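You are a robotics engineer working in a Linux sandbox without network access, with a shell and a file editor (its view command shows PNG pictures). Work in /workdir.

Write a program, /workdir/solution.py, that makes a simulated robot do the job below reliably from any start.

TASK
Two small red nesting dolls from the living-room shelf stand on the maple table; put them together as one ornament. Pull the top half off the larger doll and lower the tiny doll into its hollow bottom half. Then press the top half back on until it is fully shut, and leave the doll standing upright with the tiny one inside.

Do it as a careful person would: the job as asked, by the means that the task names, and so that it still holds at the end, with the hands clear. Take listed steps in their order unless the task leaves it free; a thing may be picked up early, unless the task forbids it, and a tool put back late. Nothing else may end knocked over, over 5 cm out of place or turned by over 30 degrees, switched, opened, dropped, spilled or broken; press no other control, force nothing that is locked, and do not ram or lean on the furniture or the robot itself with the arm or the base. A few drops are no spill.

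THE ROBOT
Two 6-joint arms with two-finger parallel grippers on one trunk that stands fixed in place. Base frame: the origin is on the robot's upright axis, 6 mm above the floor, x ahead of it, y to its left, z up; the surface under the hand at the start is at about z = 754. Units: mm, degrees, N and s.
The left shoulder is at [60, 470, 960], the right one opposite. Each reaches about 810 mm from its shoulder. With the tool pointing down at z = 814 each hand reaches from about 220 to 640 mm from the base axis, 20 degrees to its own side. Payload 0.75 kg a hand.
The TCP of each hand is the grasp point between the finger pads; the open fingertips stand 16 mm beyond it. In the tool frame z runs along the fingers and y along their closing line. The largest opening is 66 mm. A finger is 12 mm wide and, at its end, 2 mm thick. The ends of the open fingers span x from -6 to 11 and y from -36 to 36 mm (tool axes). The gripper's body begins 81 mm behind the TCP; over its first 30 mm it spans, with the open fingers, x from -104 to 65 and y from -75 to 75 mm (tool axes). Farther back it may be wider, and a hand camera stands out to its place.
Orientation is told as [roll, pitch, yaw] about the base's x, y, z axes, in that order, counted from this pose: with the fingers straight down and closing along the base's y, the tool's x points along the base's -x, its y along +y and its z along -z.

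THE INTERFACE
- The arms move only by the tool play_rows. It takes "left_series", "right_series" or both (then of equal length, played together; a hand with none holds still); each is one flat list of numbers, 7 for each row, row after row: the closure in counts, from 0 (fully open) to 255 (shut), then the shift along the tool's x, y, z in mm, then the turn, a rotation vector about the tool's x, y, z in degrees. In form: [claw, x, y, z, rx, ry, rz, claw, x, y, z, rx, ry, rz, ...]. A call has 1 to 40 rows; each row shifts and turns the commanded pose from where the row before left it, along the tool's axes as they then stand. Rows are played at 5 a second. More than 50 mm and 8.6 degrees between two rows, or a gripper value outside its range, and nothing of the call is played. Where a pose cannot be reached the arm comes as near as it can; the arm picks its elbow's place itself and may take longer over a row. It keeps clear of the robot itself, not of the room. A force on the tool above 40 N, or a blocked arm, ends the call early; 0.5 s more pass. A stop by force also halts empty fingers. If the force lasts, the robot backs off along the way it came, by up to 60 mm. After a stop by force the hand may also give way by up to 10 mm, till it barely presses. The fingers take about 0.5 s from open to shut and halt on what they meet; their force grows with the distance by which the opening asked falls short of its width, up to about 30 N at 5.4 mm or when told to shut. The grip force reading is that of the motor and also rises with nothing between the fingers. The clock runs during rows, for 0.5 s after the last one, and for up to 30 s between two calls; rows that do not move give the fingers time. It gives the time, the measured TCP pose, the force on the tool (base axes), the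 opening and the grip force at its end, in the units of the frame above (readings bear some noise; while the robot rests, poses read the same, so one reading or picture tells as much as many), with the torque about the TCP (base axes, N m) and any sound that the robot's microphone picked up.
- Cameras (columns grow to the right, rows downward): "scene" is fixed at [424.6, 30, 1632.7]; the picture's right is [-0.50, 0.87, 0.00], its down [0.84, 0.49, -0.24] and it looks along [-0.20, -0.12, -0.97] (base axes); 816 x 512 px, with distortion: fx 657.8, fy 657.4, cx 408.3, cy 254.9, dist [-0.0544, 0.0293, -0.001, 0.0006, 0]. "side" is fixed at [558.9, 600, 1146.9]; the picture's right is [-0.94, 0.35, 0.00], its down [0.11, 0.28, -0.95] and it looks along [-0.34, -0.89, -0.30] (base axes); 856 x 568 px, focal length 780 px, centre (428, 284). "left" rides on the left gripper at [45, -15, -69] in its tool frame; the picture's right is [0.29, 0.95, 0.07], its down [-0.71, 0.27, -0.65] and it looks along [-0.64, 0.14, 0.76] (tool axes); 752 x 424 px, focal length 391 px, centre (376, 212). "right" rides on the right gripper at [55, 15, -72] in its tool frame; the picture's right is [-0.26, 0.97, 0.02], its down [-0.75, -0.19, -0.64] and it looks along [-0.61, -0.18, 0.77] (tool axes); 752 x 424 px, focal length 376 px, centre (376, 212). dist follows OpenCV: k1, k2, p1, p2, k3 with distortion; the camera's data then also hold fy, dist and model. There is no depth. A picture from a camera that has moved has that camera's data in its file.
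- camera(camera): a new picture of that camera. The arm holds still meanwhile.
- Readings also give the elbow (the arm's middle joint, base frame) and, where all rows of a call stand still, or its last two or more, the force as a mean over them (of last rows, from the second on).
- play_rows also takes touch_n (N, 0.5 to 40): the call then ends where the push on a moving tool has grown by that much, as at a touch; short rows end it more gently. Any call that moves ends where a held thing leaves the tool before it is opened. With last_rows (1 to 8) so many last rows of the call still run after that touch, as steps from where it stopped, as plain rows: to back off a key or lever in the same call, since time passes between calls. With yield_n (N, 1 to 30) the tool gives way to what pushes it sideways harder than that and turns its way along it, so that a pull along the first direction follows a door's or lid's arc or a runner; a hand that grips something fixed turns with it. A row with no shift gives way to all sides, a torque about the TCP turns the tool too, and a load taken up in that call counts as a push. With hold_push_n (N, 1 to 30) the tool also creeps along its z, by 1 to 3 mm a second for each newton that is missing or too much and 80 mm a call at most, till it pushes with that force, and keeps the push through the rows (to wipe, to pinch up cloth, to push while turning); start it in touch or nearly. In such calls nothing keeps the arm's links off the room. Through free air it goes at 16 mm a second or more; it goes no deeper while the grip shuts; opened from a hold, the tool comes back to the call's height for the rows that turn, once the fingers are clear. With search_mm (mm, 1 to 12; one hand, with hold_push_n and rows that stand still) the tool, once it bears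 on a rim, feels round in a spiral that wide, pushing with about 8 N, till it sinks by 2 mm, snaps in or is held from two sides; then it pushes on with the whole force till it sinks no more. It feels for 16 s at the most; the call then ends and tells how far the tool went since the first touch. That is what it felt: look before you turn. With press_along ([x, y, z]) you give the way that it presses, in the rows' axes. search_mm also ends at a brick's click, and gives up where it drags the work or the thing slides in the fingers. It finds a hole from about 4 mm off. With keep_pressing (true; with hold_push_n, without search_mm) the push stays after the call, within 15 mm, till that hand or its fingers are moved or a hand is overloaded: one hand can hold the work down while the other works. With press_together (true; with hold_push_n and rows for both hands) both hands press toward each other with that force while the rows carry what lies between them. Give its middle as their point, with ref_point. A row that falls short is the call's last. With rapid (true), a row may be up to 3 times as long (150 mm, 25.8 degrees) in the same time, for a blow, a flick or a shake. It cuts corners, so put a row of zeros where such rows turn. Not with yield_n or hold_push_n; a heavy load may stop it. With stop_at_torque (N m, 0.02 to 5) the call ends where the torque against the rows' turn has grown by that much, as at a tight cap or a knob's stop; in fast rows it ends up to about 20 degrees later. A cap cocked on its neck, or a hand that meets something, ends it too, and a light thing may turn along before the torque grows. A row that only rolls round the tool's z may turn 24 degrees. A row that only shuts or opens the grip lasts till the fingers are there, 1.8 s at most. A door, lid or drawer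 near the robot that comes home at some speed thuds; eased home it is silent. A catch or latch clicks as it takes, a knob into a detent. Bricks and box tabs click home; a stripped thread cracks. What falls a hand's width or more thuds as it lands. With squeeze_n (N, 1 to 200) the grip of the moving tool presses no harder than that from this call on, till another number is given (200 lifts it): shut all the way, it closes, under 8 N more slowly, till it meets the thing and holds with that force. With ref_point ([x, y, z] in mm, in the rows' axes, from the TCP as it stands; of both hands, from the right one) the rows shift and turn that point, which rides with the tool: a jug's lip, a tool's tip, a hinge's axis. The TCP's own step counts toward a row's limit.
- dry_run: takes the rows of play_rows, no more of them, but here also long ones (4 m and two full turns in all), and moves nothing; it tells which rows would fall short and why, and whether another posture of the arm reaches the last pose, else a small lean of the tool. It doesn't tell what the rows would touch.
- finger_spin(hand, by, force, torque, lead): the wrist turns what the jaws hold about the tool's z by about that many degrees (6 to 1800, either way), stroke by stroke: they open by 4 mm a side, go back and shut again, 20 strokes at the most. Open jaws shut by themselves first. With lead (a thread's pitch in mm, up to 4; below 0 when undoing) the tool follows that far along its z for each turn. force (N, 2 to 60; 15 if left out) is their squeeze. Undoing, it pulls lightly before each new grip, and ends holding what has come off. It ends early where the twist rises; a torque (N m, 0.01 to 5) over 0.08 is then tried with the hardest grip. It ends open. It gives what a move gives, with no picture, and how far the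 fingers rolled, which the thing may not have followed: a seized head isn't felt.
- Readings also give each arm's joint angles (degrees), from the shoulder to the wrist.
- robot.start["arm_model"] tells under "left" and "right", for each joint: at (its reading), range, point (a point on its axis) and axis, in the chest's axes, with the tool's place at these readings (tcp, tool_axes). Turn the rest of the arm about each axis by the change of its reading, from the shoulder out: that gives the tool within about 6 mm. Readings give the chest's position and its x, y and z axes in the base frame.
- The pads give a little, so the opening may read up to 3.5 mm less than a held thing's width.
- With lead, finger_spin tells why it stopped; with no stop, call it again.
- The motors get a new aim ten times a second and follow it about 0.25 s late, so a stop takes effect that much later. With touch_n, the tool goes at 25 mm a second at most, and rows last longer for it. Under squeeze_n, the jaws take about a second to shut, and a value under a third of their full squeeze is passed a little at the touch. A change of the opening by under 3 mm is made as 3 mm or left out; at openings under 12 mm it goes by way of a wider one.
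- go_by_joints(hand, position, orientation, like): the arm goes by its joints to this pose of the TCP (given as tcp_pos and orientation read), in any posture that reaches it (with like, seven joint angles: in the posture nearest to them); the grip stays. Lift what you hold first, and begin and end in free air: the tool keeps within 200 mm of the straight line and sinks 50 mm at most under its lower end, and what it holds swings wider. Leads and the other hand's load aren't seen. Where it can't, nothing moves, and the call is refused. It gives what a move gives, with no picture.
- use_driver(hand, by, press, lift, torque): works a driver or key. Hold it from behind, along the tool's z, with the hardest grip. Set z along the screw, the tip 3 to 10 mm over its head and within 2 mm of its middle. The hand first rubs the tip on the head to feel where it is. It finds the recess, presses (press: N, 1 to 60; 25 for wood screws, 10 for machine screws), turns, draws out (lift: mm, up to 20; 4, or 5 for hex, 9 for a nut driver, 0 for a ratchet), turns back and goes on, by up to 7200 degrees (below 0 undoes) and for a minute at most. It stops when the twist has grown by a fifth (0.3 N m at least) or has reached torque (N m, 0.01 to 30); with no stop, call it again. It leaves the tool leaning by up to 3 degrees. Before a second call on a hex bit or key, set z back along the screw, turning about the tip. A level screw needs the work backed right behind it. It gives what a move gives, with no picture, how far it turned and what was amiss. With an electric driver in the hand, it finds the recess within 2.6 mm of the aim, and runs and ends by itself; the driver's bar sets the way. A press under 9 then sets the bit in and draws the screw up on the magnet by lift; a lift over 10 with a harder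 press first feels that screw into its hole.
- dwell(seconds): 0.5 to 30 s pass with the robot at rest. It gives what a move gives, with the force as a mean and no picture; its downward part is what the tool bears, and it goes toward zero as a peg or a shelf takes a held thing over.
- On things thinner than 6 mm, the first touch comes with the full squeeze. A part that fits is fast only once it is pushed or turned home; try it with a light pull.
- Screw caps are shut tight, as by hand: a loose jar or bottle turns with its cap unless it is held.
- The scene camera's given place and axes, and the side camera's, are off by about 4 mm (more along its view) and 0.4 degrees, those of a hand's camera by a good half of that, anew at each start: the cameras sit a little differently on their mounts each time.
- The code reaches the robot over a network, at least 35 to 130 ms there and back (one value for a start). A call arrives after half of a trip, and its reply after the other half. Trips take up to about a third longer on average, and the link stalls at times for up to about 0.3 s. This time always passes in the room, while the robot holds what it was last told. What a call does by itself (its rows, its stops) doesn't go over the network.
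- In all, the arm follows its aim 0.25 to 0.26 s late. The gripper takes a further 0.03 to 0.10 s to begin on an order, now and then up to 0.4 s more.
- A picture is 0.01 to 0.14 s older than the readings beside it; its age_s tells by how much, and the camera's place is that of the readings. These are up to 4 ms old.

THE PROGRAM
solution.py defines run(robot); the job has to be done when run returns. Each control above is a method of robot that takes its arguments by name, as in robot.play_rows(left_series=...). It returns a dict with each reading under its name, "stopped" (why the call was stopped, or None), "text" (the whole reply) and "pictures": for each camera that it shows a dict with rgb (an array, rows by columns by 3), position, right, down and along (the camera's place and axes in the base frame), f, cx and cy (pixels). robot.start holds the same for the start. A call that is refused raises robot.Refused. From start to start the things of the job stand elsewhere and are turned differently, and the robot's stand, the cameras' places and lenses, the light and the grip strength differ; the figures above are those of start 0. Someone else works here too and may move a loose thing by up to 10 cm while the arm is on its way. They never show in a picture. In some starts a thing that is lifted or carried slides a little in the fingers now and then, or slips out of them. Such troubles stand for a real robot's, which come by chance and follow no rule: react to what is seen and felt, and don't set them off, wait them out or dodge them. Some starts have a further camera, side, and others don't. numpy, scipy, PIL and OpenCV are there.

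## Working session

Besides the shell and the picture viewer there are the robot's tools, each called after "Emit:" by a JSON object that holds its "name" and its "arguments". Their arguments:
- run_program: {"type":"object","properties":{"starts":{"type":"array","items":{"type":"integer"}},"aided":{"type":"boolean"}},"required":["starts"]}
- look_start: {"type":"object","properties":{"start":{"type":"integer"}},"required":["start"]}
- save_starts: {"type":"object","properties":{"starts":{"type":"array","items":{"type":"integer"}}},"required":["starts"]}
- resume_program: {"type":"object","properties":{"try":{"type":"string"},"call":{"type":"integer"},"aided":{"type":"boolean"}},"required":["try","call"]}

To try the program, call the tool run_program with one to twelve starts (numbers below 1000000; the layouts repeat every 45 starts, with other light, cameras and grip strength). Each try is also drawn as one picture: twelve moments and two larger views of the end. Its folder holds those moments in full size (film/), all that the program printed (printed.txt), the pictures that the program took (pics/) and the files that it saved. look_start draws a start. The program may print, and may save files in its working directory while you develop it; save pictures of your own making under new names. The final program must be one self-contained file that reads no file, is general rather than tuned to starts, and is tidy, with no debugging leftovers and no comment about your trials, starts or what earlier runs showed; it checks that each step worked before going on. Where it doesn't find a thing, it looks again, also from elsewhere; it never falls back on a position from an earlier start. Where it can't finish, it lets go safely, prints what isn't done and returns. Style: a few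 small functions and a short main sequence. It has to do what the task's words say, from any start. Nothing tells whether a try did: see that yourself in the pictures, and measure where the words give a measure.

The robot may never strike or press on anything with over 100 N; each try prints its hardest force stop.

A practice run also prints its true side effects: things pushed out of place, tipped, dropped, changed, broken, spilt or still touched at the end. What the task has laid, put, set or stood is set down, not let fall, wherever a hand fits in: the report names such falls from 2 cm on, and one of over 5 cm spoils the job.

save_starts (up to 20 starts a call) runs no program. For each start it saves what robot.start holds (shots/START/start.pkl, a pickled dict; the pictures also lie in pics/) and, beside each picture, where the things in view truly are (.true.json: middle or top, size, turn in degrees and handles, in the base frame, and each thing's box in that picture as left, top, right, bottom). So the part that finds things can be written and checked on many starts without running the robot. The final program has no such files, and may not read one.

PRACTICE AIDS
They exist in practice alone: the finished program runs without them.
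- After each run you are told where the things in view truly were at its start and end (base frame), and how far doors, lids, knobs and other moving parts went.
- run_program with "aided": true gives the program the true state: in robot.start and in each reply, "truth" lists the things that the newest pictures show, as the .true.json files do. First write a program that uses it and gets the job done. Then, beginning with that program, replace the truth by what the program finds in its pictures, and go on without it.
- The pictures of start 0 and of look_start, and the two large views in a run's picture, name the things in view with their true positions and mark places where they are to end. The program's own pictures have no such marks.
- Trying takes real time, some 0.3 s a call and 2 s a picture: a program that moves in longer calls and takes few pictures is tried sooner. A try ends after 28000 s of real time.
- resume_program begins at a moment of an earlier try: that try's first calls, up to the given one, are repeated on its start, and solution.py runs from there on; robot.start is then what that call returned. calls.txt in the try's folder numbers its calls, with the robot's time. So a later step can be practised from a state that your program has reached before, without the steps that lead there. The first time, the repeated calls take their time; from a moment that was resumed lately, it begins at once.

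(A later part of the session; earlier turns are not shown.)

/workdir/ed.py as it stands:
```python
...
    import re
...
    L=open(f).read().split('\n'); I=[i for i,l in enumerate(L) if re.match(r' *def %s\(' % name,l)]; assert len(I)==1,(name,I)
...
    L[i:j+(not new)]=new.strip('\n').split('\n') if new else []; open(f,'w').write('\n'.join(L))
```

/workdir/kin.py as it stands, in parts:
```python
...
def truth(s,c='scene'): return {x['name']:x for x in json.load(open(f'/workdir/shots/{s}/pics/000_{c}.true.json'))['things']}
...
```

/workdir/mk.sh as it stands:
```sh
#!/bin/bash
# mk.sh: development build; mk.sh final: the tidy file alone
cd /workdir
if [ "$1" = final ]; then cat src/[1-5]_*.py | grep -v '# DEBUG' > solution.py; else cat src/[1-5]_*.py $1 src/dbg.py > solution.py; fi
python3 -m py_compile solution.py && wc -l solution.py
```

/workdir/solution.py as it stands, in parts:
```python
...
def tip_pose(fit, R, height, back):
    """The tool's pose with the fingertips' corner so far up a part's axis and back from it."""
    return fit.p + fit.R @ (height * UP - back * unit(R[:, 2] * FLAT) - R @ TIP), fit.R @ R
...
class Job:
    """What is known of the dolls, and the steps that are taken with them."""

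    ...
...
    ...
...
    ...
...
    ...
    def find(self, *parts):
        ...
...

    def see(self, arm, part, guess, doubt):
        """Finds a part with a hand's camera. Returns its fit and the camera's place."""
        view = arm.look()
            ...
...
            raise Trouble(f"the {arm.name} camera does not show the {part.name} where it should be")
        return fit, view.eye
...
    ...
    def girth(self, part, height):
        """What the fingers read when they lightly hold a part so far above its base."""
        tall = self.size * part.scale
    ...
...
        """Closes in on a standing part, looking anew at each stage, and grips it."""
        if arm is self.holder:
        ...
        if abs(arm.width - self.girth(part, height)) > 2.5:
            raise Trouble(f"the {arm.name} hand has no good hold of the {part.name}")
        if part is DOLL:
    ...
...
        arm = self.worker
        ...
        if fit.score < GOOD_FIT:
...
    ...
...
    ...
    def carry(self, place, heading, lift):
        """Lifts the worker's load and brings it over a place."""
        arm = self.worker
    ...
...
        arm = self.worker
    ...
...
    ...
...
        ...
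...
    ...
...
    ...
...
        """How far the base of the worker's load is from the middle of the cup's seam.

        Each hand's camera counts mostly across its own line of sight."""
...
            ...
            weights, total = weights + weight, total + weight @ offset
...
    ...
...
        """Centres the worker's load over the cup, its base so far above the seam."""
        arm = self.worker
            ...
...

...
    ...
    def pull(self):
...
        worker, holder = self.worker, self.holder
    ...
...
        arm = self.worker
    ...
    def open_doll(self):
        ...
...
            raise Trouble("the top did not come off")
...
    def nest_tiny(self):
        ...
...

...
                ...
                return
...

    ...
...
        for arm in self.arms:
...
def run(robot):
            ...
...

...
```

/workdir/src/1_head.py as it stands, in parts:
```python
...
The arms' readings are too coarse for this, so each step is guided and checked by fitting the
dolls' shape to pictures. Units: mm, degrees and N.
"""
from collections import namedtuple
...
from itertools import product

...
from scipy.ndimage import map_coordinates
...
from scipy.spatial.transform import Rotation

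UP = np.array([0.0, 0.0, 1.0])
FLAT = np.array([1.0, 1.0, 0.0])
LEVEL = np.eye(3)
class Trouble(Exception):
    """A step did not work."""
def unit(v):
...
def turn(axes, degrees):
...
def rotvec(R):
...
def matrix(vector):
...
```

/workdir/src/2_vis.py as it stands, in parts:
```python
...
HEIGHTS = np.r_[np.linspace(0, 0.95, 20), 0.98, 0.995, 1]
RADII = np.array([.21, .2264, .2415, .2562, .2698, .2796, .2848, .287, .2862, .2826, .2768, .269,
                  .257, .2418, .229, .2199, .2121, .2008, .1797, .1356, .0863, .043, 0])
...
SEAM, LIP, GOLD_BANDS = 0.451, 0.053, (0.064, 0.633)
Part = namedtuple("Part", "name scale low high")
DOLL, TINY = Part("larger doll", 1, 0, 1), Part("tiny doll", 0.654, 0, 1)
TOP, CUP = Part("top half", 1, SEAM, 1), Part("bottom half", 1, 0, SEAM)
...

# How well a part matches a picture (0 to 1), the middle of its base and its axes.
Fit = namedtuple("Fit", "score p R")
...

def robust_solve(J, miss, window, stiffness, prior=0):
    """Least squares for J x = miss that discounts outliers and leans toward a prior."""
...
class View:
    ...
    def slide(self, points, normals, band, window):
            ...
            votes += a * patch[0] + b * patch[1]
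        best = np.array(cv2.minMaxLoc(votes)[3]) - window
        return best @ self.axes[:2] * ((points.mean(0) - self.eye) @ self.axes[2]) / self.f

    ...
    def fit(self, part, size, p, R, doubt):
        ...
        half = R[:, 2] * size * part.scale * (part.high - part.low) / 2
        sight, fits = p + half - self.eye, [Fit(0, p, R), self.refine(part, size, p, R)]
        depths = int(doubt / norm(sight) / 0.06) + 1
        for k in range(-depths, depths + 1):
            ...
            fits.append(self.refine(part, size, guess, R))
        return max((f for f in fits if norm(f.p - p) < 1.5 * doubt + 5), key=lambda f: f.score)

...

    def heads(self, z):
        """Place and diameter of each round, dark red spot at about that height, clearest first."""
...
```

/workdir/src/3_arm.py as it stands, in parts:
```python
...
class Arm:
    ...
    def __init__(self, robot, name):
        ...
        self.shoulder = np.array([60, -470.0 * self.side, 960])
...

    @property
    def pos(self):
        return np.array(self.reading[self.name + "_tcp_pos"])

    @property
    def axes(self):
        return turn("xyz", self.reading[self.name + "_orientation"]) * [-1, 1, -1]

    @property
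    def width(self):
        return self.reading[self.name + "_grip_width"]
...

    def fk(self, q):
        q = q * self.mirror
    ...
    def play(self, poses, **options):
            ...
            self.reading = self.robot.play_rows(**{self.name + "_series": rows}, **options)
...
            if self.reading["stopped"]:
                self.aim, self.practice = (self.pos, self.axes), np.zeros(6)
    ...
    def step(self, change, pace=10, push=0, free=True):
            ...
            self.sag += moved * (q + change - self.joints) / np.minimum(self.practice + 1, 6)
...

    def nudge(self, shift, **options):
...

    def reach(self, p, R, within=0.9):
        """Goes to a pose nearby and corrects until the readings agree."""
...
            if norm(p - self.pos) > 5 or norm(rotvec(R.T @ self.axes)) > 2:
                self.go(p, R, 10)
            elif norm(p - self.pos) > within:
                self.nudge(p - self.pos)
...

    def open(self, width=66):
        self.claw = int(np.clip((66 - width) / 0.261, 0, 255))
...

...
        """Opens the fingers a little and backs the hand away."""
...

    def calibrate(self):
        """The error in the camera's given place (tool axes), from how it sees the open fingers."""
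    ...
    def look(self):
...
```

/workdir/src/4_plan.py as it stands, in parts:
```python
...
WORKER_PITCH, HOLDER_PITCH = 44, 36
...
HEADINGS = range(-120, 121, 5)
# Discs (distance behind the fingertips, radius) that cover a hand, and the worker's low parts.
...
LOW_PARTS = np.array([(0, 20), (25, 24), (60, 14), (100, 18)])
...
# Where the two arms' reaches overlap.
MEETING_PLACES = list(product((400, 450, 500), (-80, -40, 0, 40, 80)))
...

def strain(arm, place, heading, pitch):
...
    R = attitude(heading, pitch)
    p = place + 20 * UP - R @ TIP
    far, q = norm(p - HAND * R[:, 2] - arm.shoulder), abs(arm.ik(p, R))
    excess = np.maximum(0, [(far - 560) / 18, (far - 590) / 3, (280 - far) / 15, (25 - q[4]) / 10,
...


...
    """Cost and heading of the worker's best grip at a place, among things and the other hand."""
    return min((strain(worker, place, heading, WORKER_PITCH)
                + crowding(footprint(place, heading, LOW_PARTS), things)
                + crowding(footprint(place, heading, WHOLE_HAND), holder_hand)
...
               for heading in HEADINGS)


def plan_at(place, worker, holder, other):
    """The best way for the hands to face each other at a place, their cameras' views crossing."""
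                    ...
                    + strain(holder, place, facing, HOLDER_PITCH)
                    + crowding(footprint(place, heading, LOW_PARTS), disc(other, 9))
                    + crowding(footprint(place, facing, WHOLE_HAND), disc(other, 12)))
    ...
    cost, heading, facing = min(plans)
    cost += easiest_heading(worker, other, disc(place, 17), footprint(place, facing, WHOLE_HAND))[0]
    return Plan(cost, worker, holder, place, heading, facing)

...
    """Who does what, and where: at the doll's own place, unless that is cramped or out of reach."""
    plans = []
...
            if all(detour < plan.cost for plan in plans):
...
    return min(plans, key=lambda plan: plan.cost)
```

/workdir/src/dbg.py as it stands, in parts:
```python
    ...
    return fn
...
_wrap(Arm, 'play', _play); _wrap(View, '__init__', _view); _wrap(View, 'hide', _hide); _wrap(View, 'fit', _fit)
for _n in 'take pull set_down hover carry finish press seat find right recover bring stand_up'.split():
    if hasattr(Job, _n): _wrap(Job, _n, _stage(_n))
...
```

View /workdir/pics/m.png

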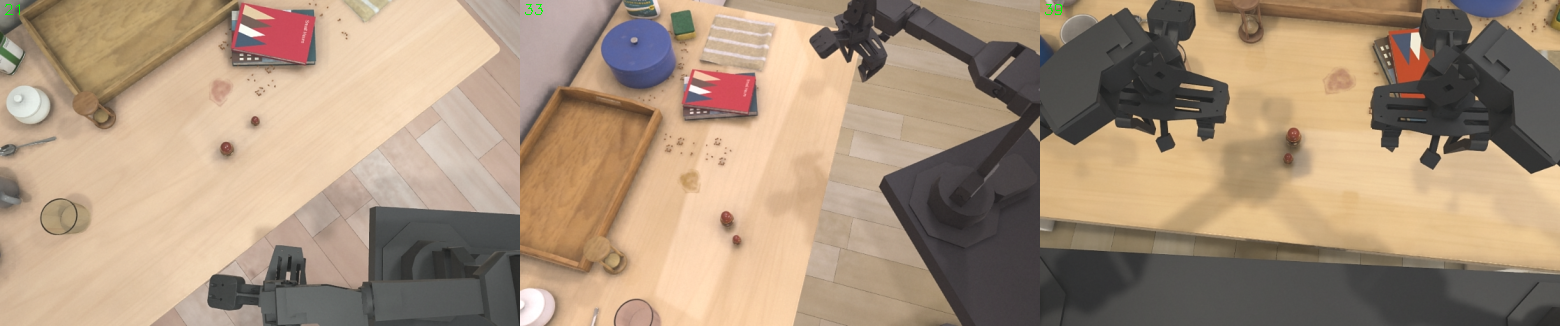

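```bash
cd /workdir && python3 - <<'EOF'
import re
def sub(f,a,b):
    s=open(f).read(); assert s.count(a)==1,(f,a,s.count(a)); open(f,'w').write(s.replace(a,b))
open('ed.py','w').write('''def sub(f,a,b):
    f='/workdir/src/'+{1:'1_head',2:'2_vis',3:'3_arm',4:'4_plan',5:'5_job',6:'dbg'}[f]+'.py'
    s=open(f).read(); assert s.count(a)==1,(f,a,s.count(a)); open(f,'w').write(s.replace(a,b))
def swap(f,name,new):
    """replace a whole def"""
    import re
    f='/workdir/src/'+{1:'1_head',2:'2_vis',3:'3_arm',4:'4_plan',5:'5_job',6:'dbg'}[f]+'.py'
    L=open(f).read().split('\\n'); I=[i for i,l in enumerate(L) if re.match(r' *def %s\\(' % name,l)]; assert len(I)==1,(name,I)
    i=I[0]; ind=len(L[i])-len(L[i].lstrip()); j=i+1
    while j<len(L) and (not L[j].strip() or len(L[j])-len(L[j].lstrip())>ind): j+=1
    while not L[j-1].strip(): j-=1
    L[i:j+(not new)]=new.strip('\\n').split('\\n') if new else []; open(f,'w').write('\\n'.join(L))
''')
from ed import *
sub(2,'''TOP, CUP = Part("top half", 1, SEAM, 1), Part("bottom half", 1, 0, SEAM)
''','''TOP, CUP = Part("top half", 1, SEAM, 1), Part("bottom half", 1, 0, SEAM)
HEAD = Part("tiny doll's head", TINY.scale, 0.7, 1)
''')
sub(2,"[Fit(0, p, R)]\n","[Fit(0, p, R), self.refine(part, size, p, R)]\n")
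sub(3,'''        self.aim = self.home = self.pos, self.axes
''','''        self.aim = self.pos, self.axes
        self.part = self.held = None  # what the hand holds, and its fit in the tool's axes
        self.failures = []  # places and headings at which a grip went wrong
''')
sub(3,'''    def fk(self, q):''','''    @property
    def load(self):
        """Where the held part is by this arm's readings."""
        return Fit(self.held.score, self.pos + self.axes @ self.held.p, self.axes @ self.held.R)

    @load.setter
    def load(self, fit):
        self.held = Fit(fit.score, self.axes.T @ (fit.p - self.pos), self.axes.T @ fit.R)

    def fk(self, q):''')
sub(3,'''            self.practice += moved
''','''            self.sag, self.practice = np.clip(self.sag, SAG - 2, SAG + 2), self.practice + moved
''')
swap(3,'reach','''
    def reach(self, p, R, within=0.9):
        """Goes to a pose nearby and corrects until the readings agree."""
        for _ in range(10):
            if norm(p - self.pos) > 5 or norm(rotvec(R.T @ self.axes)) > 2:
                self.go(p, R, 10)
            elif norm(p - self.pos) > within:
                self.nudge(p - self.pos)
        if norm(p - self.pos) > within + 8:
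            raise Trouble(f"the {self.name} hand cannot get to {p.round()}")
''')
sub(3,'''    def calibrate(self):''','''    def let_go(self):
        """Opens the fingers a little and backs the hand away."""
        self.open(self.width + 14)
        self.part = self.held = None
        for up, pace in ((10, 5), (25, 15)):
            self.go(self.pos - 25 * self.axes[:, 2] + up * UP, self.axes, pace)

    def calibrate(self):''')
swap(4,'strain','''
def strain(arm, place, heading, pitch):
    """A cost that grows as a grip nears the arm's limits or the robot's body, or has failed."""
    R = attitude(heading, pitch)
    p = place + 20 * UP - R @ TIP
    far, q = norm(p - HAND * R[:, 2] - arm.shoulder), abs(arm.ik(p, R))
    excess = np.maximum(0, [(far - 560) / 18, (far - 590) / 3, (280 - far) / 15, (25 - q[4]) / 10,
                            (q[4] - 85) / 5, (q[3] - 120) / 10, (q[5] - 150) / 5,
                            (BODY_FRONT - (p - 110 * R[:, 2])[0]) / 8])
    failed = sum(norm(place - where) < 25 and abs(heading - how) < 12 for where, how in arm.failures)
    return excess @ excess + (heading / 100) ** 2 + 2 * failed
''')
sub(4,'''HEADINGS = range''','''BODY_FRONT = 255  # the least x for the gripper's body near the table
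HEADINGS = range''')
swap(4,'make_plan','''
def make_plan(arms, doll, other, meeting_places):
    """Who does what, and where: at the doll's own place, unless that is cramped or out of reach."""
    plans = []
    for place in [doll] + [np.r_[xy, doll[2]] for xy in meeting_places]:
        for worker, holder in (arms, arms[::-1]):
            fetch = easiest_heading(worker, doll, disc(other, 11), NOTHING)[0]
            detour = 0 if place is doll else 6 + fetch + norm(place - doll) / 100
            if all(detour < plan.cost for plan in plans):
                plan = plan_at(place, worker, holder, other)
                plans.append(plan._replace(cost=plan.cost + detour))
    return min(plans, key=lambda plan: plan.cost)
''')
sub(4,"# Where the two","NOTHING = np.zeros((0, 3))\n# Where the two")
s=open('src/4_plan.py').read().replace('holder, tiny):','holder, other):').replace('disc(tiny,','disc(other,').replace('(worker, tiny,','(worker, other,');open('src/4_plan.py','w').write(s)
sub(6,"'take pull set_down hover let_go finish press seat find right'","'take pull set_down hover carry finish press seat find right recover bring stand_up'")
sub(6,"_TR = [None]","_TR = [None]\n_mp = make_plan\ndef make_plan(*a):\n    p = _mp(*a); print(' plan %.1f' % p.cost, p.worker.name, p.place, p.heading, p.holder_heading); return p")
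EOF
cat > src/5_job.py <<'EOF'
# ---------------------------------------------------------------- the job

USUAL_SIZE, USUAL_TABLE = 55.5, 760.0  # first guesses only; both are then measured
GOOD_FIT = 0.45
ATTEMPTS = 10
# Poses high at an arm's own side (x, y and heading for the right one), its camera on the table.
LOOKOUTS = [(300, -280, 45), (420, -380, 90), (330, -520, -30)]


def tip_pose(fit, R, height, back):
    """The tool's pose with the fingertips' corner so far up a part's axis and back from it."""
    return fit.p + fit.R @ (height * UP - back * unit(R[:, 2] * FLAT) - R @ TIP), fit.R @ R


def raised(fit, height):
    return fit._replace(p=fit.p + height * fit.R[:, 2])


def stand_by(arm, x, y, heading):
    arm.go(np.r_[arm.pos[:2], max(arm.pos[2], USUAL_TABLE + 130)], arm.axes)
    arm.go(np.array([x, y * arm.side, USUAL_TABLE + 230]), attitude(heading * arm.side, 90), 40)


class Job:
    """What is known of the dolls, and the steps that are taken with them."""

    def __init__(self, robot):
        self.robot, self.arms = robot, [Arm(robot, "left"), Arm(robot, "right")]
        self.holder, self.worker = self.arms
        self.size, self.sized = USUAL_SIZE, False  # the larger doll's height
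        self.places, self.misses = {}, []  # where parts were last seen, and sought in vain
        self.plan = self.home = self.top_heading = None
        self.cup = None  # the bottom half as the worker sees it
        self.opened = self.nested = self.closed = False

    # ---- finding

    def scene(self):
        return View(self.robot.camera(camera="scene")["pictures"]["scene"])

    def views(self):
        """Pictures of the table: from the scene camera, then also from the free hands elsewhere."""
        yield self.scene()
        for lookout, arm in product(LOOKOUTS, self.arms):
            if not arm.part:
                stand_by(arm, *lookout)
                yield self.scene()
                yield arm.look()

    def unlikeness(self, part, place, diameter):
        """How badly a red spot suits a part, by its size and by where the part was before."""
        odd_size = ((diameter / (0.46 * part.scale * self.size) - 1) / 0.15) ** 2
        missed = sum(what is part and norm(place - where) < 20 for what, where in self.misses)
        return min(odd_size, 4) + norm(place - self.places.get(part, place)) / 60 + 3 * missed

    def survey(self, view):
        """Notes the places of the loose parts that a picture shows, and returns these parts."""
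        loose = {TOP if self.opened and not self.closed else DOLL, TINY}
        parts = sorted(loose - {arm.part for arm in self.arms} - {self.nested and TINY})
        spots = [(head - 30 * UP, diameter) for head, diameter in view.heads(USUAL_TABLE + 30)
                 if DOLL in parts or norm((head - self.places[DOLL]) * FLAT) > 22]
        costs = [[self.unlikeness(part, *spot) + rank / 2 for rank, spot in enumerate(spots)] + [9, 9]
                 for part in parts]
        choice = linear_sum_assignment(np.reshape(costs, (len(parts), len(spots) + 2)))[1]
        found = {part: spots[k][0] for part, k in zip(parts, choice) if k < len(spots)}
        print("   survey", [(p[:2].round(), round(d)) for p, d in spots], {k.name: v[:2] for k, v in found.items()})  # DEBUG
        self.places.update(found)
        return set(found)

    def find(self, *parts):
        missing = set(parts)
        for view in self.views():
            missing -= self.survey(view)
            if not missing:
                return
        self.misses.clear()
        raise Trouble(f"the {missing.pop().name} is nowhere to be seen")

    def see(self, arm, part, guess, doubt):
        """Finds a part with a hand's camera. Returns its fit and the camera's place."""
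        view = arm.look()
        fit = view.fit(part, self.size, guess.p, guess.R, doubt)
        if fit.score < GOOD_FIT:
            self.misses.append((part, guess.p - arm.bias))
            raise Trouble(f"the {arm.name} camera does not show the {part.name} where it should be")
        return fit, view.eye

    def in_cup(self, part, height):
        """The fit of a part so far above the cup's seam in the holder's picture."""
        guess = raised(self.holder.load, SEAM * self.size + height)
        return self.holder.look().fit(part, self.size, guess.p, guess.R, 4)

    # ---- taking and setting down

    def girth(self, part, height):
        """What the fingers read when they lightly hold a part so far above its base."""
        tall = self.size * part.scale
        return 2 * tall * np.interp(max(part.low + (height + 0.5) / tall, 0.35), HEIGHTS, RADII) - 0.7

    def take(self, arm, part, place, heading):
        """Closes in on a standing part, looking anew at each stage, and grips it."""
        if arm is self.holder:
            pitch, height, back = HOLDER_PITCH, max(SEAM * self.size - 20, 4), 1
        else:
            heights = {DOLL: SEAM * self.size + 3, TOP: 4, TINY: 0.55 * TINY.scale * self.size}
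            pitch, height, back = WORKER_PITCH, heights[part], -0.5
        R = attitude(heading, pitch)
        fit = Fit(0, place + arm.bias, arm.tilt)
        arm.failures.append((place, heading))
        arm.open()
        arm.go(*tip_pose(fit, attitude(heading, pitch + 12), 75, 80))
        fit, _ = self.see(arm, part, fit, 45)
        arm.open(self.girth(part, 0) + 17)
        arm.reach(*tip_pose(fit, R, height + 15, 40), 4)
        far, far_eye = self.see(arm, part, fit, 20)
        arm.reach(*tip_pose(far, R, height + 3, 0), 2)
        fit, eye = self.see(arm, part, far, 10)
        if not self.sized:
            loom = (far.p - far_eye) - (fit.p - eye)
            scale = np.clip((eye - far_eye) @ loom / (loom @ loom), 0.88, 1.12)
            self.size, height = self.size * scale, height * scale
            fit = fit._replace(p=eye + (fit.p - eye) * scale)
        for _ in range(3):
            arm.reach(*tip_pose(fit, R, height, back))
            fit, _ = self.see(arm, part, fit, 5)
            if norm(tip_pose(fit, R, height, back)[0] - arm.pos) < 1.3:
                break
        arm.bias, arm.tilt = fit.p - place, fit.R
        arm.shut(6)
        if abs(arm.width - self.girth(part, height)) > 2.5:
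            raise Trouble(f"the {arm.name} hand has no good hold of the {part.name}")
        if part is DOLL:
            self.size, self.sized = self.size * arm.width / self.girth(part, height), True
        arm.shut(15 if part is TINY else 200)
        arm.part, arm.load = part, fit
        arm.failures.pop()

    def check_load(self, view):
        """Sees how the worker's load now sits in the fingers."""
        arm = self.worker
        fit = view.fit(arm.part, self.size, arm.load.p, arm.load.R, 6)
        if fit.score < GOOD_FIT:
            raise Trouble(f"the {arm.part.name} has slid in the {arm.name} hand")
        arm.load = fit
        print("      . held", arm.held.p, rotvec(attitude(0, WORKER_PITCH) @ arm.held.R @ turn("z", -np.degrees(np.arctan2(*(attitude(0, WORKER_PITCH) @ arm.held.R)[1::-1, 0]))))[:2], arm.width)  # DEBUG
        return fit

    def upright(self, heading):
        """The worker's axes at a heading, leaning so that its load stands upright."""
        R = self.worker.tilt @ attitude(heading, WORKER_PITCH)
        lean = np.degrees(np.cross(R @ self.worker.held.R[:, 2], self.worker.tilt[:, 2]))
        return matrix(lean) @ R

    def carry(self, place, heading, lift):
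        """Lifts the worker's load and brings it over a place."""
        arm = self.worker
        arm.go(arm.pos + (place[2] + arm.bias[2] + lift - arm.load.p[2]) * UP, arm.axes, 8)
        R = self.upright(heading)
        arm.go(place + arm.bias + lift * UP - R @ arm.held.p, R, 20)

    def set_down(self, place, heading):
        """Carries the worker's load to a place and lowers it until the table holds it up."""
        arm = self.worker
        self.carry(place, heading, 45)
        with suppress(Trouble):
            self.check_load(arm.look())
        R = self.upright(heading)
        spot = place + arm.bias - R @ arm.held.p
        arm.reach(spot + 10 * UP, R, 2)
        for depth in range(-2, 17, 3):
            arm.go(spot - depth * UP, R, 3, free=False)
            if arm.pos[2] > spot[2] - depth + 2.5:
                break
        arm.step(np.zeros(6), free=False)
        self.places[arm.part], arm.bias = place, arm.load.p - place

    def holder_hand(self):
        return footprint(self.plan.place, self.plan.holder_heading, WHOLE_HAND) if self.holder.part else NOTHING

    def others(self, part):
        """Discs for the other parts that stand on the table."""
        return np.vstack([NOTHING] + [disc(place, 17 * other.scale)
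                                      for other, place in self.places.items() if other is not part])

    def heading_for(self, part, place, liked=None):
        return easiest_heading(self.worker, place, self.others(part), self.holder_hand(), liked)

    def put_aside(self):
        """Stands the worker's load on a free spot that is out of both hands' ways."""
        part, plan, view = self.worker.part, self.plan, self.scene()
        self.survey(view)
        ways = [footprint(plan.place, plan.heading, LOW_PARTS)]
        ways += [footprint(place, self.heading_for(other, place)[1], LOW_PARTS)
                 for other, place in self.places.items() if other not in (part, DOLL)]
        options = []
        for angle, radius in product(range(0, 360, 30), (0, 60, 90)):
            spot = self.home + radius * turn("z", angle)[:, 0]
            cost, heading = self.heading_for(part, spot, plan.heading)
            cost += (crowding(disc(spot, 17), np.vstack(ways)) + crowding(disc(spot, 25), self.others(part))
                     + view.clutter(spot) + radius / 100)
            options.append((cost, heading, spot))
        _, heading, spot = min(options, key=lambda option: option[0])
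        print("   spot %.1f" % _, heading, spot, "clutter", view.clutter(spot))  # DEBUG
        self.set_down(spot, heading)
        self.worker.let_go()
        return heading

    def fetch(self, part, liked=None):
        """Has the holder keep the cup and the worker take a part; they swap if that is much easier."""
        self.find(part)
        place = self.places[part]
        plan = make_plan(self.arms, self.places[DOLL], place, [])
        if self.holder.part and self.heading_for(part, place)[0] > plan.cost + 8:
            self.holder.let_go()
        if not self.holder.part:
            for arm in self.arms:
                stand_by(arm, *LOOKOUTS[0])
            self.plan, self.worker, self.holder = plan, plan.worker, plan.holder
            self.take(self.holder, CUP, plan.place, plan.holder_heading)
            self.cup = Fit(0, plan.place + self.worker.bias, self.worker.tilt)
        self.take(self.worker, part, place, self.heading_for(part, place, liked)[1])

    # ---- working over the cup

    def offset(self, doubt=6):
        """How far the base of the worker's load is from the middle of the cup's seam.

        Each hand's camera counts mostly across its own line of sight."""
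        seam, weights, total = SEAM * self.size * UP, np.zeros((3, 3)), np.zeros(3)
        for arm in (self.worker, self.holder):
            view = arm.look()
            if arm is self.worker:
                load = self.check_load(view)
                cup = view.fit(CUP, self.size, self.cup.p, self.cup.R, doubt)
                cup = cup if cup.score > 0.35 else self.cup._replace(score=0)
            else:
                cup = view.refine(CUP, self.size, arm.load.p, arm.load.R)
                load = view.fit(self.worker.part, self.size, cup.p + cup.R @ (seam + offset), cup.R @ lean, doubt)
            offset, lean = cup.R.T @ (load.p - cup.p) - seam, cup.R.T @ load.R
            sight = cup.R.T @ unit(load.p - view.eye)
            weight = (LEVEL - 0.95 * np.outer(sight, sight)) * (min(cup.score, load.score) > 0.35)
            weights, total = weights + weight, total + weight @ offset
            DBG.append(" ".join(map(str, (arm.name[0], offset, rotvec(lean)[:2].round().astype(int), "%.2f %.2f" % (load.score, cup.score)))))  # DEBUG
        if not weights.any():
            raise Trouble(f"neither hand sees the {self.worker.part.name} at the bottom half")
        print("    ", *DBG[-2:], "=", np.linalg.solve(weights, total), _truth(_TR[0]))  # DEBUG
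        return np.linalg.solve(weights, total)

    def hover(self, height, within):
        """Centres the worker's load over the cup, its base so far above the seam."""
        arm = self.worker
        for _ in range(8):
            miss = self.offset() - height * UP
            if norm(miss * [1, 1, 0.5]) < within:
                return
            R = self.upright(self.plan.heading)
            arm.reach(arm.load.p - miss - R @ arm.held.p, R, 0.7 * within)
        raise Trouble(f"the {arm.part.name} could not be centred over the bottom half")

    def bring(self, height):
        """Carries the worker's load to the cup and then over it, so far above the seam."""
        arm, heading, lift = self.worker, self.plan.heading, SEAM * self.size + height
        self.carry(self.cup.p - arm.bias - 35 * turn("z", heading)[:, 0], heading, lift)
        arm.tilt = self.cup.R
        self.cup = raised(self.cup._replace(p=-self.offset(20) + arm.load.p), -SEAM * self.size)
        R = self.upright(heading)
        arm.reach(self.cup.p + lift * UP - R @ arm.held.p, R, 2)

    def pull(self):
        """Draws the halves apart, harder and harder, until they part."""
        worker, holder = self.worker, self.holder
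        seat, R, stand, S = worker.pos, worker.axes, holder.pos, holder.axes
        for force in range(0, 36, 4):
            holder.go(stand - 2 * UP, S, push=force, free=False)
            worker.go(seat + 8 * UP, R, 4, push=-force, free=False)
            if worker.pos[2] - seat[2] > max(holder.pos[2] - stand[2], 0) + 6:
                break
        holder.go(stand - 2 * UP, S, free=False)
        worker.reach(seat + 14 * UP, R, 3)

    def press(self):
        """Presses the top down, harder and harder. Tells whether the seam has closed."""
        arm = self.worker
        for force in (0, 5, 10, 15, 20, 25, 30):
            arm.step(np.zeros(6), push=force, free=False)
            miss = self.offset()
            if self.seam_closed() or force >= 10 and miss[2] > LIP * self.size - 0.5:
                break
        arm.step(np.zeros(6), free=False)
        return self.seam_closed()

    def seam_closed(self):
        return "snap" in self.worker.heard

    # ---- the steps

    def open_doll(self):
        if not self.holder.part:
            self.find(DOLL, TINY)
            self.home = self.places[DOLL]
            self.plan = make_plan(self.arms, self.home, self.places[TINY], MEETING_PLACES)
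        plan, place = self.plan, self.places[DOLL]
        self.worker, self.holder = worker, holder = plan.worker, plan.holder
        if place is plan.place:
            self.take(worker, DOLL, place, plan.heading)
        else:
            self.take(worker, DOLL, place, self.heading_for(DOLL, place)[1])
            self.set_down(plan.place, plan.heading)
        if not holder.part:
            self.take(holder, DOLL, plan.place, plan.holder_heading)
        self.cup = self.check_load(worker.look())
        holder.load = self.see(holder, DOLL, holder.load, 6)[0]
        worker.part, holder.part, worker.load = TOP, CUP, raised(self.cup, SEAM * self.size)
        self.offset()  # DEBUG
        self.pull()
        self.opened = self.offset()[2] > 6
        if not self.opened:
            raise Trouble("the top did not come off")
        self.top_heading = self.put_aside()

    def nest_tiny(self):
        self.fetch(TINY)
        self.bring(16)
        self.hover(7, 1.5)
        arm = self.worker
        spot, R = arm.pos, arm.axes
        room = (arm.pos + R @ TIP - arm.load.p)[2] + 7 - LIP * self.size - 3
        arm.reach(spot - 8 * UP, R, 1.5)
        arm.go(spot - room * UP, R, 3, free=False)
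        self.holder.look()  # DEBUG
        arm.let_go()
        self.places[TINY] = self.plan.place
        self.nested = self.in_cup(HEAD, 3).score > GOOD_FIT
        if not self.nested:
            raise Trouble("the tiny doll is not in the bottom half")

    def close_doll(self):
        self.places.pop(TINY, None)
        self.fetch(TOP, self.top_heading)
        self.bring(21)
        self.hover(19, 2.5)
        for _ in range(10):
            self.hover(LIP * self.size + 2.5, 0.9)
            self.worker.nudge(-4.5 * UP, free=False)
            self.closed = self.press()
            if self.closed:
                return
        raise Trouble("the top does not go on")

    def finish(self):
        self.holder.let_go()
        if self.plan.place is not self.home:
            self.worker.part, self.worker.load = DOLL, raised(self.worker.load, -SEAM * self.size)
            self.places.pop(TOP, None)
            self.set_down(self.home, self.heading_for(DOLL, self.home)[1])
        self.worker.let_go()
        for arm in self.arms:
            stand_by(arm, *LOOKOUTS[0])

    def recover(self):
        """After trouble: sets down what the worker holds, and moves the free hands out of the way."""
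        for arm in self.arms:
            if arm.width < 8:
                arm.part = None
        if self.worker.part is DOLL and self.plan.place is not self.home:
            self.set_down(self.home, self.heading_for(DOLL, self.home)[1])
        elif self.worker.part and self.opened:
            self.put_aside()
        for arm in self.arms:
            if arm is self.worker or not arm.part:
                arm.look()  # DEBUG
                arm.let_go()
                stand_by(arm, *LOOKOUTS[0])


def run(robot):
    job = Job(robot)
    for _ in range(4):
        try:
            if not job.opened:
                job.open_doll()
            if not job.nested:
                job.nest_tiny()
            if not job.closed:
                job.close_doll()
            job.finish()
            print("done")
            return
        except (Trouble, robot.Refused) as trouble:
            print(trouble)
            job.recover()
    print("not done")
EOF
python3 - <<'EOF'
from ed import *
sub(1,"from itertools","from contextlib import suppress\nfrom itertools")
sub(1,"from scipy.spatial","from scipy.optimize import linear_sum_assignment\nfrom scipy.spatial")
swap(4,'easiest_heading','''
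def easiest_heading(worker, place, things, holder_hand, liked=None):
    """Cost and heading of the worker's best grip at a place, among things and the other hand."""
    return min((strain(worker, place, heading, WORKER_PITCH)
                + crowding(footprint(place, heading, LOW_PARTS), things)
                + crowding(footprint(place, heading, WHOLE_HAND), holder_hand)
                + (0 if liked is None else abs(heading - liked) / 40), heading)
               for heading in HEADINGS)
''')
sub(2,'''    def heads(self, z):''','''    def clutter(self, place):
        """A cost that grows as the table round a place is less evenly coloured."""
        around = [place + (x, y, 0) for x, y in product(range(-25, 26, 5), repeat=2)]
        redness = map_coordinates(self.redness, self.project(around).T[::-1], order=1)
        return min((redness.std() / 0.08) ** 2, 3)

    def heads(self, z):''')
sub(3,'''            if self.reading["stopped"]:''','''            self.heard += str(self.reading.get("heard") or "")
            if self.reading["stopped"]:''')
sub(3,'''        self.aim = self.pos, self.axes
''','''        self.aim, self.heard = (self.pos, self.axes), ""
''')
sub(6,"_TR = [None]","_TR = [None]; DBG = []")
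EOF
./mk.sh; cat t_plan.py | head -30
```

```text
926 solution.py
import kin,time
for f in ('1_head','2_vis','3_arm','4_plan'): exec(open('src/%s.py'%f).read())
class Rb: pass
Rb.start=kin.load(0);arms=[Arm(Rb,'left'),Arm(Rb,'right')]
for s in range(45):
    t=kin.truth(s);d,y=[np.r_[t[k]['centre'][:2],760] for k in (kin.BOT,kin.TINY)];t0=time.time();P=make_plan(arms,d,y)
    c,h=easiest_heading(P.worker,y,disc(P.place,17),footprint(P.place,P.holder_heading,WHOLE_HAND))
    print(s,'%.1f'%P.cost,P.worker.name,'' if P.place is d else P.place,P.heading,P.holder_heading,'tiny %.1f %d'%(c,h),'rel',int(norm(y-d)),int(np.degrees(np.arctan2(*(y-d)[1::-1]))),
      '%.1f %.1f %.1f %.1f'%(strain(P.worker,P.place,P.heading,44),strain(P.holder,P.place,P.holder_heading,36),crowding(footprint(P.place,P.heading,LOW_PARTS),disc(y,9)),crowding(footprint(P.place,P.holder_heading,WHOLE_HAND),disc(y,12))),'%.1fs'%(time.time()-t0))
```

```bash
cd /workdir && cat > t_cal.py <<'EOF'
import kin,time
for f in ('1_head','2_vis','3_arm','4_plan'): exec(open('src/%s.py'%f).read())
np.set_printoptions(precision=1,suppress=True)
class Rb: pass
def cal(self,d0):
    view, points, normals = View(self.reading["pictures"][self.name]), [], []
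    for side, corner in product((-1, 1), (0, 1, 3)):
        a, b = (FINGER[corner:corner + 2] * [1, side, 1]) @ self.axes.T + self.pos
        points.append(a + np.linspace(0.15, 0.85, 10)[:, None] * (b - a))
        normals.append(side * unit(np.cross(b - a, points[-1] - view.eye)))
    points, normals = np.vstack(points), np.vstack(normals)
    band = np.zeros(len(points), bool)
    shift = view.axes[2]*d0; shift=shift+view.slide(points+shift, normals, band, 35)
    for window in (16, 12, 8, 5, 3):
        miss, J, _ = view.edges(points + shift, normals, band, window)
        shift += robust_solve(J, miss, window, np.full(3, 0.05))
    return (abs(miss)<1.1).mean(),-self.axes.T @ shift
S=[];C=[]
for s in kin.STARTS:
    Rb.start=kin.load(s)
    for n in ('left','right'):
        a=Arm(Rb,n);r=[cal(a,d) for d in (0,-5,5)];S.append(np.r_[r[0][0],r[0][1]])
        if max(norm(x[1]-r[0][1]) for x in r)>0.7 or r[0][0]<.6: print(s,n,[('%.2f'%x[0],x[1]) for x in r])
    v=View(Rb.start['pictures']['scene']);d=np.r_[kin.truth(s)[kin.BOT]['centre'][:2],760]
    C.append(np.sort([v.clutter(d+60*turn('z',a)[:,0]) for a in range(0,360,30)]))
S=np.array(S);print(S.mean(0),S.std(0),S.min(0),S.max(0));print(np.percentile(C,[50,90,100],axis=0))
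EOF
python3 t_cal.py; sed -i 's/make_plan(arms,d,y)/make_plan(arms,d,y,MEETING_PLACES)/' t_plan.py; python3 t_plan.py | awk '$2>3.5' | cut -c1-110
```

```text
5 left [('1.00', array([ 3.8, -0.1, -5.1])), ('0.65', array([-1.3, -2.1,  5.9])), ('1.00', array([ 3.8, -0.1, -5.1]))]
9 left [('1.00', array([ 3.1, -0.3, -6.4])), ('0.62', array([-1.5, -2.5,  3.6])), ('1.00', array([ 3.1, -0.3, -6.4]))]
13 right [('0.97', array([ 3.5,  1.5, -3.9])), ('0.55', array([-1.4,  3.3,  7.6])), ('0.97', array([ 3.5,  1.5, -3.9]))]
14 left [('0.65', array([ 1.8,  2.3, -1.9])), ('0.65', array([ 1.8,  2.3, -1.9])), ('0.98', array([ 4.6, -0.5, -8. ]))]
15 right [('0.80', array([ 2.8,  0.7, -3.5])), ('0.43', array([-2.3,  2.7,  6. ])), ('0.82', array([ 2.8,  0.7, -3.5]))]
16 right [('0.35', array([-2.6, -3.6, -5.8])), ('0.98', array([-6.2, -2. ,  4.4])), ('0.40', array([-2. , -4.1, -6.8]))]
35 right [('0.90', array([-6.7,  1.5,  0.5])), ('0.92', array([-6.7,  1.5,  0.5])), ('0.68', array([-5.8,  1. , -2.1]))]
900002 left [('1.00', array([ 1.5,  2.2, -5. ])), ('0.63', array([-1.7,  5. ,  2.3])), ('1.00', array([ 1.5,  2.2, -5. ]))]
[ 1.   0.1  0.2 -0.5] [0.1 2.1 1.6 2.5] [ 0.3 -6.7 -3.6 -6.4] [1.  5.  5.7 5.3]
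[[0.  0.  0.  0.  0.  0.  0.  0.  0.  0.  0.1 0.4]
 [0.  0.  0.  0.  0.  0.  0.1 0.1 0.2 0.5 0.8 1.1]
 [0.1 0.1 0.1 0.2 0.2 0.2 0.2 0.5 0.7 1.  1.6 1.8]]
1 7.0 left  -80 70 tiny 3.1 -10 rel 54 137 0.9 0.5 2.3 0.1 0.5s
21 13.6 right [500. -80. 760.] 75 -75 tiny 0.0 0 rel 97 -130 0.6 0.6 0.0 0.0 1.0s
33 13.1 right [500. -80. 760.] 75 -75 tiny 0.0 10 rel 56 93 0.6 0.6 0.0 0.0 0.8s
39 9.1 left [450. -40. 760.] -80 70 tiny 0.0 0 rel 43 169 0.6 0.5 0.0 0.0 1.5s
```

```bash
cd /workdir && python3 - <<'EOF'
from ed import *
sub(3,'''        band = np.zeros(len(points), bool)
        shift = view.slide(points, normals, band, 35)
        for window in (16, 12, 8, 5, 3):
            miss, J, _ = view.edges(points + shift, normals, band, window)
            shift += robust_solve(J, miss, window, np.full(3, 0.05))
        return -self.axes.T @ shift
''','''        band, fits = np.zeros(len(points), bool), []
        for shift in np.outer((0, -4, 4, -8, 8), view.axes[2]):
            shift += view.slide(points + shift, normals, band, 35)
            for window in (16, 12, 8, 5, 3):
                miss, J, _ = view.edges(points + shift, normals, band, window)
                shift += robust_solve(J, miss, window, np.full(3, 0.05))
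            fits.append(Fit((abs(miss) < 1.1).mean(), shift, LEVEL))
        return -self.axes.T @ best(fits).p
''')
sub(2,'''def robust_solve(''','''def best(fits):
    return max(fits, key=lambda fit: fit.score)


def robust_solve(''')
sub(2,"max((f for f in fits if norm(f.p - p) < 1.5 * doubt + 5), key=lambda f: f.score)","best(fit for fit in fits if norm(fit.p - p) < 1.5 * doubt + 5)")
sub(2,"        best = np.array(cv2.minMaxLoc(votes)[3]) - window\n        return best @","        pixels = np.array(cv2.minMaxLoc(votes)[3]) - window\n        return pixels @")
EOF
./mk.sh
```

```text
932 solution.py
```

Emit:
{"name": "run_program", "arguments": {"starts": [0,2,5,6], "aided": true}}

```text
start 0: the program ran to its end; ended at 198 s after 144 calls; force stops 0; side effects: none; picture: runs/030_start0/film.png
truly, at the start (base frame, mm): second smallest nesting doll middle [480.0, -5.0, 769.0], turned 69.0 degrees; smallest nesting doll middle [337.0, -116.0, 774.0], turned 68.0 degrees; top of the second smallest nesting doll middle [480.0, -5.0, 797.0], turned 69.0 degrees; tumbler middle [672.0, 242.0, 800.0], turned 128.0 degrees
truly, at the end (base frame, mm): second smallest nesting doll middle [480.0, -4.0, 769.0], turned 68.0 degrees; smallest nesting doll middle [478.0, -3.0, 778.0], turned 19.0 degrees; poetry book middle [628.0, -303.0, 787.0], turned 65.0 degrees; top of the second smallest nesting doll middle [480.0, -4.0, 797.0], turned 68.0 degrees; travel book middle [628.0, -303.0, 766.0], turned 77.0 degrees; tumbler middle [672.0, 242.0, 800.0], turned 128.0 degrees
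  HEARD pop 48.2
  HEARD snap 171.0
done

start 2: the program ran to its end; ended at 227 s after 192 calls; force stops 0; side effects: none; picture: runs/030_start2/film.png
truly, at the start (base frame, mm): second smallest nesting doll middle [408.0, 71.0, 772.0], turned 102.0 degrees; smallest nesting doll middle [292.0, -84.0, 777.0], turned 177.0 degrees; top of the second smallest nesting doll middle [408.0, 71.0, 800.0], turned 102.0 degrees; poetry book middle [551.0, -196.0, 791.0], turned 114.0 degrees; travel book middle [551.0, -196.0, 770.0], turned 127.0 degrees; tumbler middle [496.0, 428.0, 804.0], turned 148.0 degrees; tea timer middle [654.0, 300.0, 820.0], turned 82.0 degrees
truly, at the end (base frame, mm): second smallest nesting doll middle [408.0, 70.0, 772.0], turned 103.0 degrees; smallest nesting doll middle [408.0, 71.0, 781.0], turned 177.0 degrees; top of the second smallest nesting doll middle [408.0, 70.0, 801.0], turned 103.0 degrees; tumbler middle [496.0, 428.0, 804.0], turned 148.0 degrees; poetry book middle [551.0, -196.0, 791.0], turned 114.0 degrees; travel book middle [551.0, -196.0, 770.0], turned 127.0 degrees; tea timer middle [654.0, 300.0, 820.0], turned 82.0 degrees; mug middle [590.0, 479.0, 805.0], turned -112.0 degrees; napkin middle [580.0, -515.0, 759.0], its own corners [[688.0, -609.0, 758.0], [688.0, -603.0, 759.0], [680.0, -605.0, 760.0], [677.0, -608.0, 762.0]], 26% lying open
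  HEARD pop 47.7
  HEARD snap 198.5
  HEARD pop 200.2
done

start 5: the program ran to its end; ended at 189 s after 123 calls; force stops 0; side effects: nesting doll is still touched; picture: runs/030_start5/film.png
truly, at the start (base frame, mm): second smallest nesting doll middle [446.0, 92.0, 780.0], turned 103.0 degrees; smallest nesting doll middle [366.0, 51.0, 785.0], turned 51.0 degrees; top of the second smallest nesting doll middle [446.0, 92.0, 808.0], turned 103.0 degrees; tea timer middle [637.0, 326.0, 828.0], turned 46.0 degrees; poetry book middle [632.0, -234.0, 798.0], turned 49.0 degrees; travel book middle [632.0, -234.0, 777.0], turned 62.0 degrees; tumbler middle [628.0, 419.0, 811.0], turned 40.0 degrees
truly, at the end (base frame, mm): second smallest nesting doll middle [446.0, 90.0, 780.0], turned 101.0 degrees; smallest nesting doll middle [285.0, 108.0, 775.0], turned 54.0 degrees; top of the second smallest nesting doll middle [492.0, 15.0, 782.0], turned 102.0 degrees; tea timer middle [637.0, 326.0, 828.0], turned 46.0 degrees; tumbler middle [628.0, 419.0, 811.0], turned 40.0 degrees; poetry book middle [632.0, -234.0, 798.0], turned 49.0 degrees; travel book middle [632.0, -234.0, 777.0], turned 62.0 degrees
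  HEARD pop 50.2
the right camera does not show the tiny doll where it should be
the tiny doll is nowhere to be seen
the tiny doll is nowhere to be seen
the right camera does not show the tiny doll where it should be
not done

start 6: the program ran to its end; ended at 222 s after 171 calls; force stops 0; side effects: none; picture: runs/030_start6/film.png
truly, at the start (base frame, mm): second smallest nesting doll middle [473.0, 72.0, 766.0], turned 84.0 degrees; smallest nesting doll middle [381.0, 7.0, 770.0], turned -143.0 degrees; top of the second smallest nesting doll middle [473.0, 72.0, 793.0], turned 84.0 degrees; poetry book middle [618.0, -256.0, 784.0], turned 119.0 degrees; travel book middle [618.0, -256.0, 763.0], turned 132.0 degrees; tumbler middle [575.0, 430.0, 797.0], turned 47.0 degrees
truly, at the end (base frame, mm): second smallest nesting doll middle [471.0, 72.0, 766.0], turned 84.0 degrees; smallest nesting doll middle [470.0, 71.0, 774.0], turned -68.0 degrees; top of the second smallest nesting doll middle [471.0, 72.0, 793.0], turned 85.0 degrees; tumbler middle [575.0, 430.0, 797.0], turned 47.0 degrees; poetry book middle [618.0, -256.0, 784.0], turned 119.0 degrees; travel book middle [618.0, -256.0, 763.0], turned 132.0 degrees
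  HEARD pop 47.0
  HEARD snap 194.7
done
```

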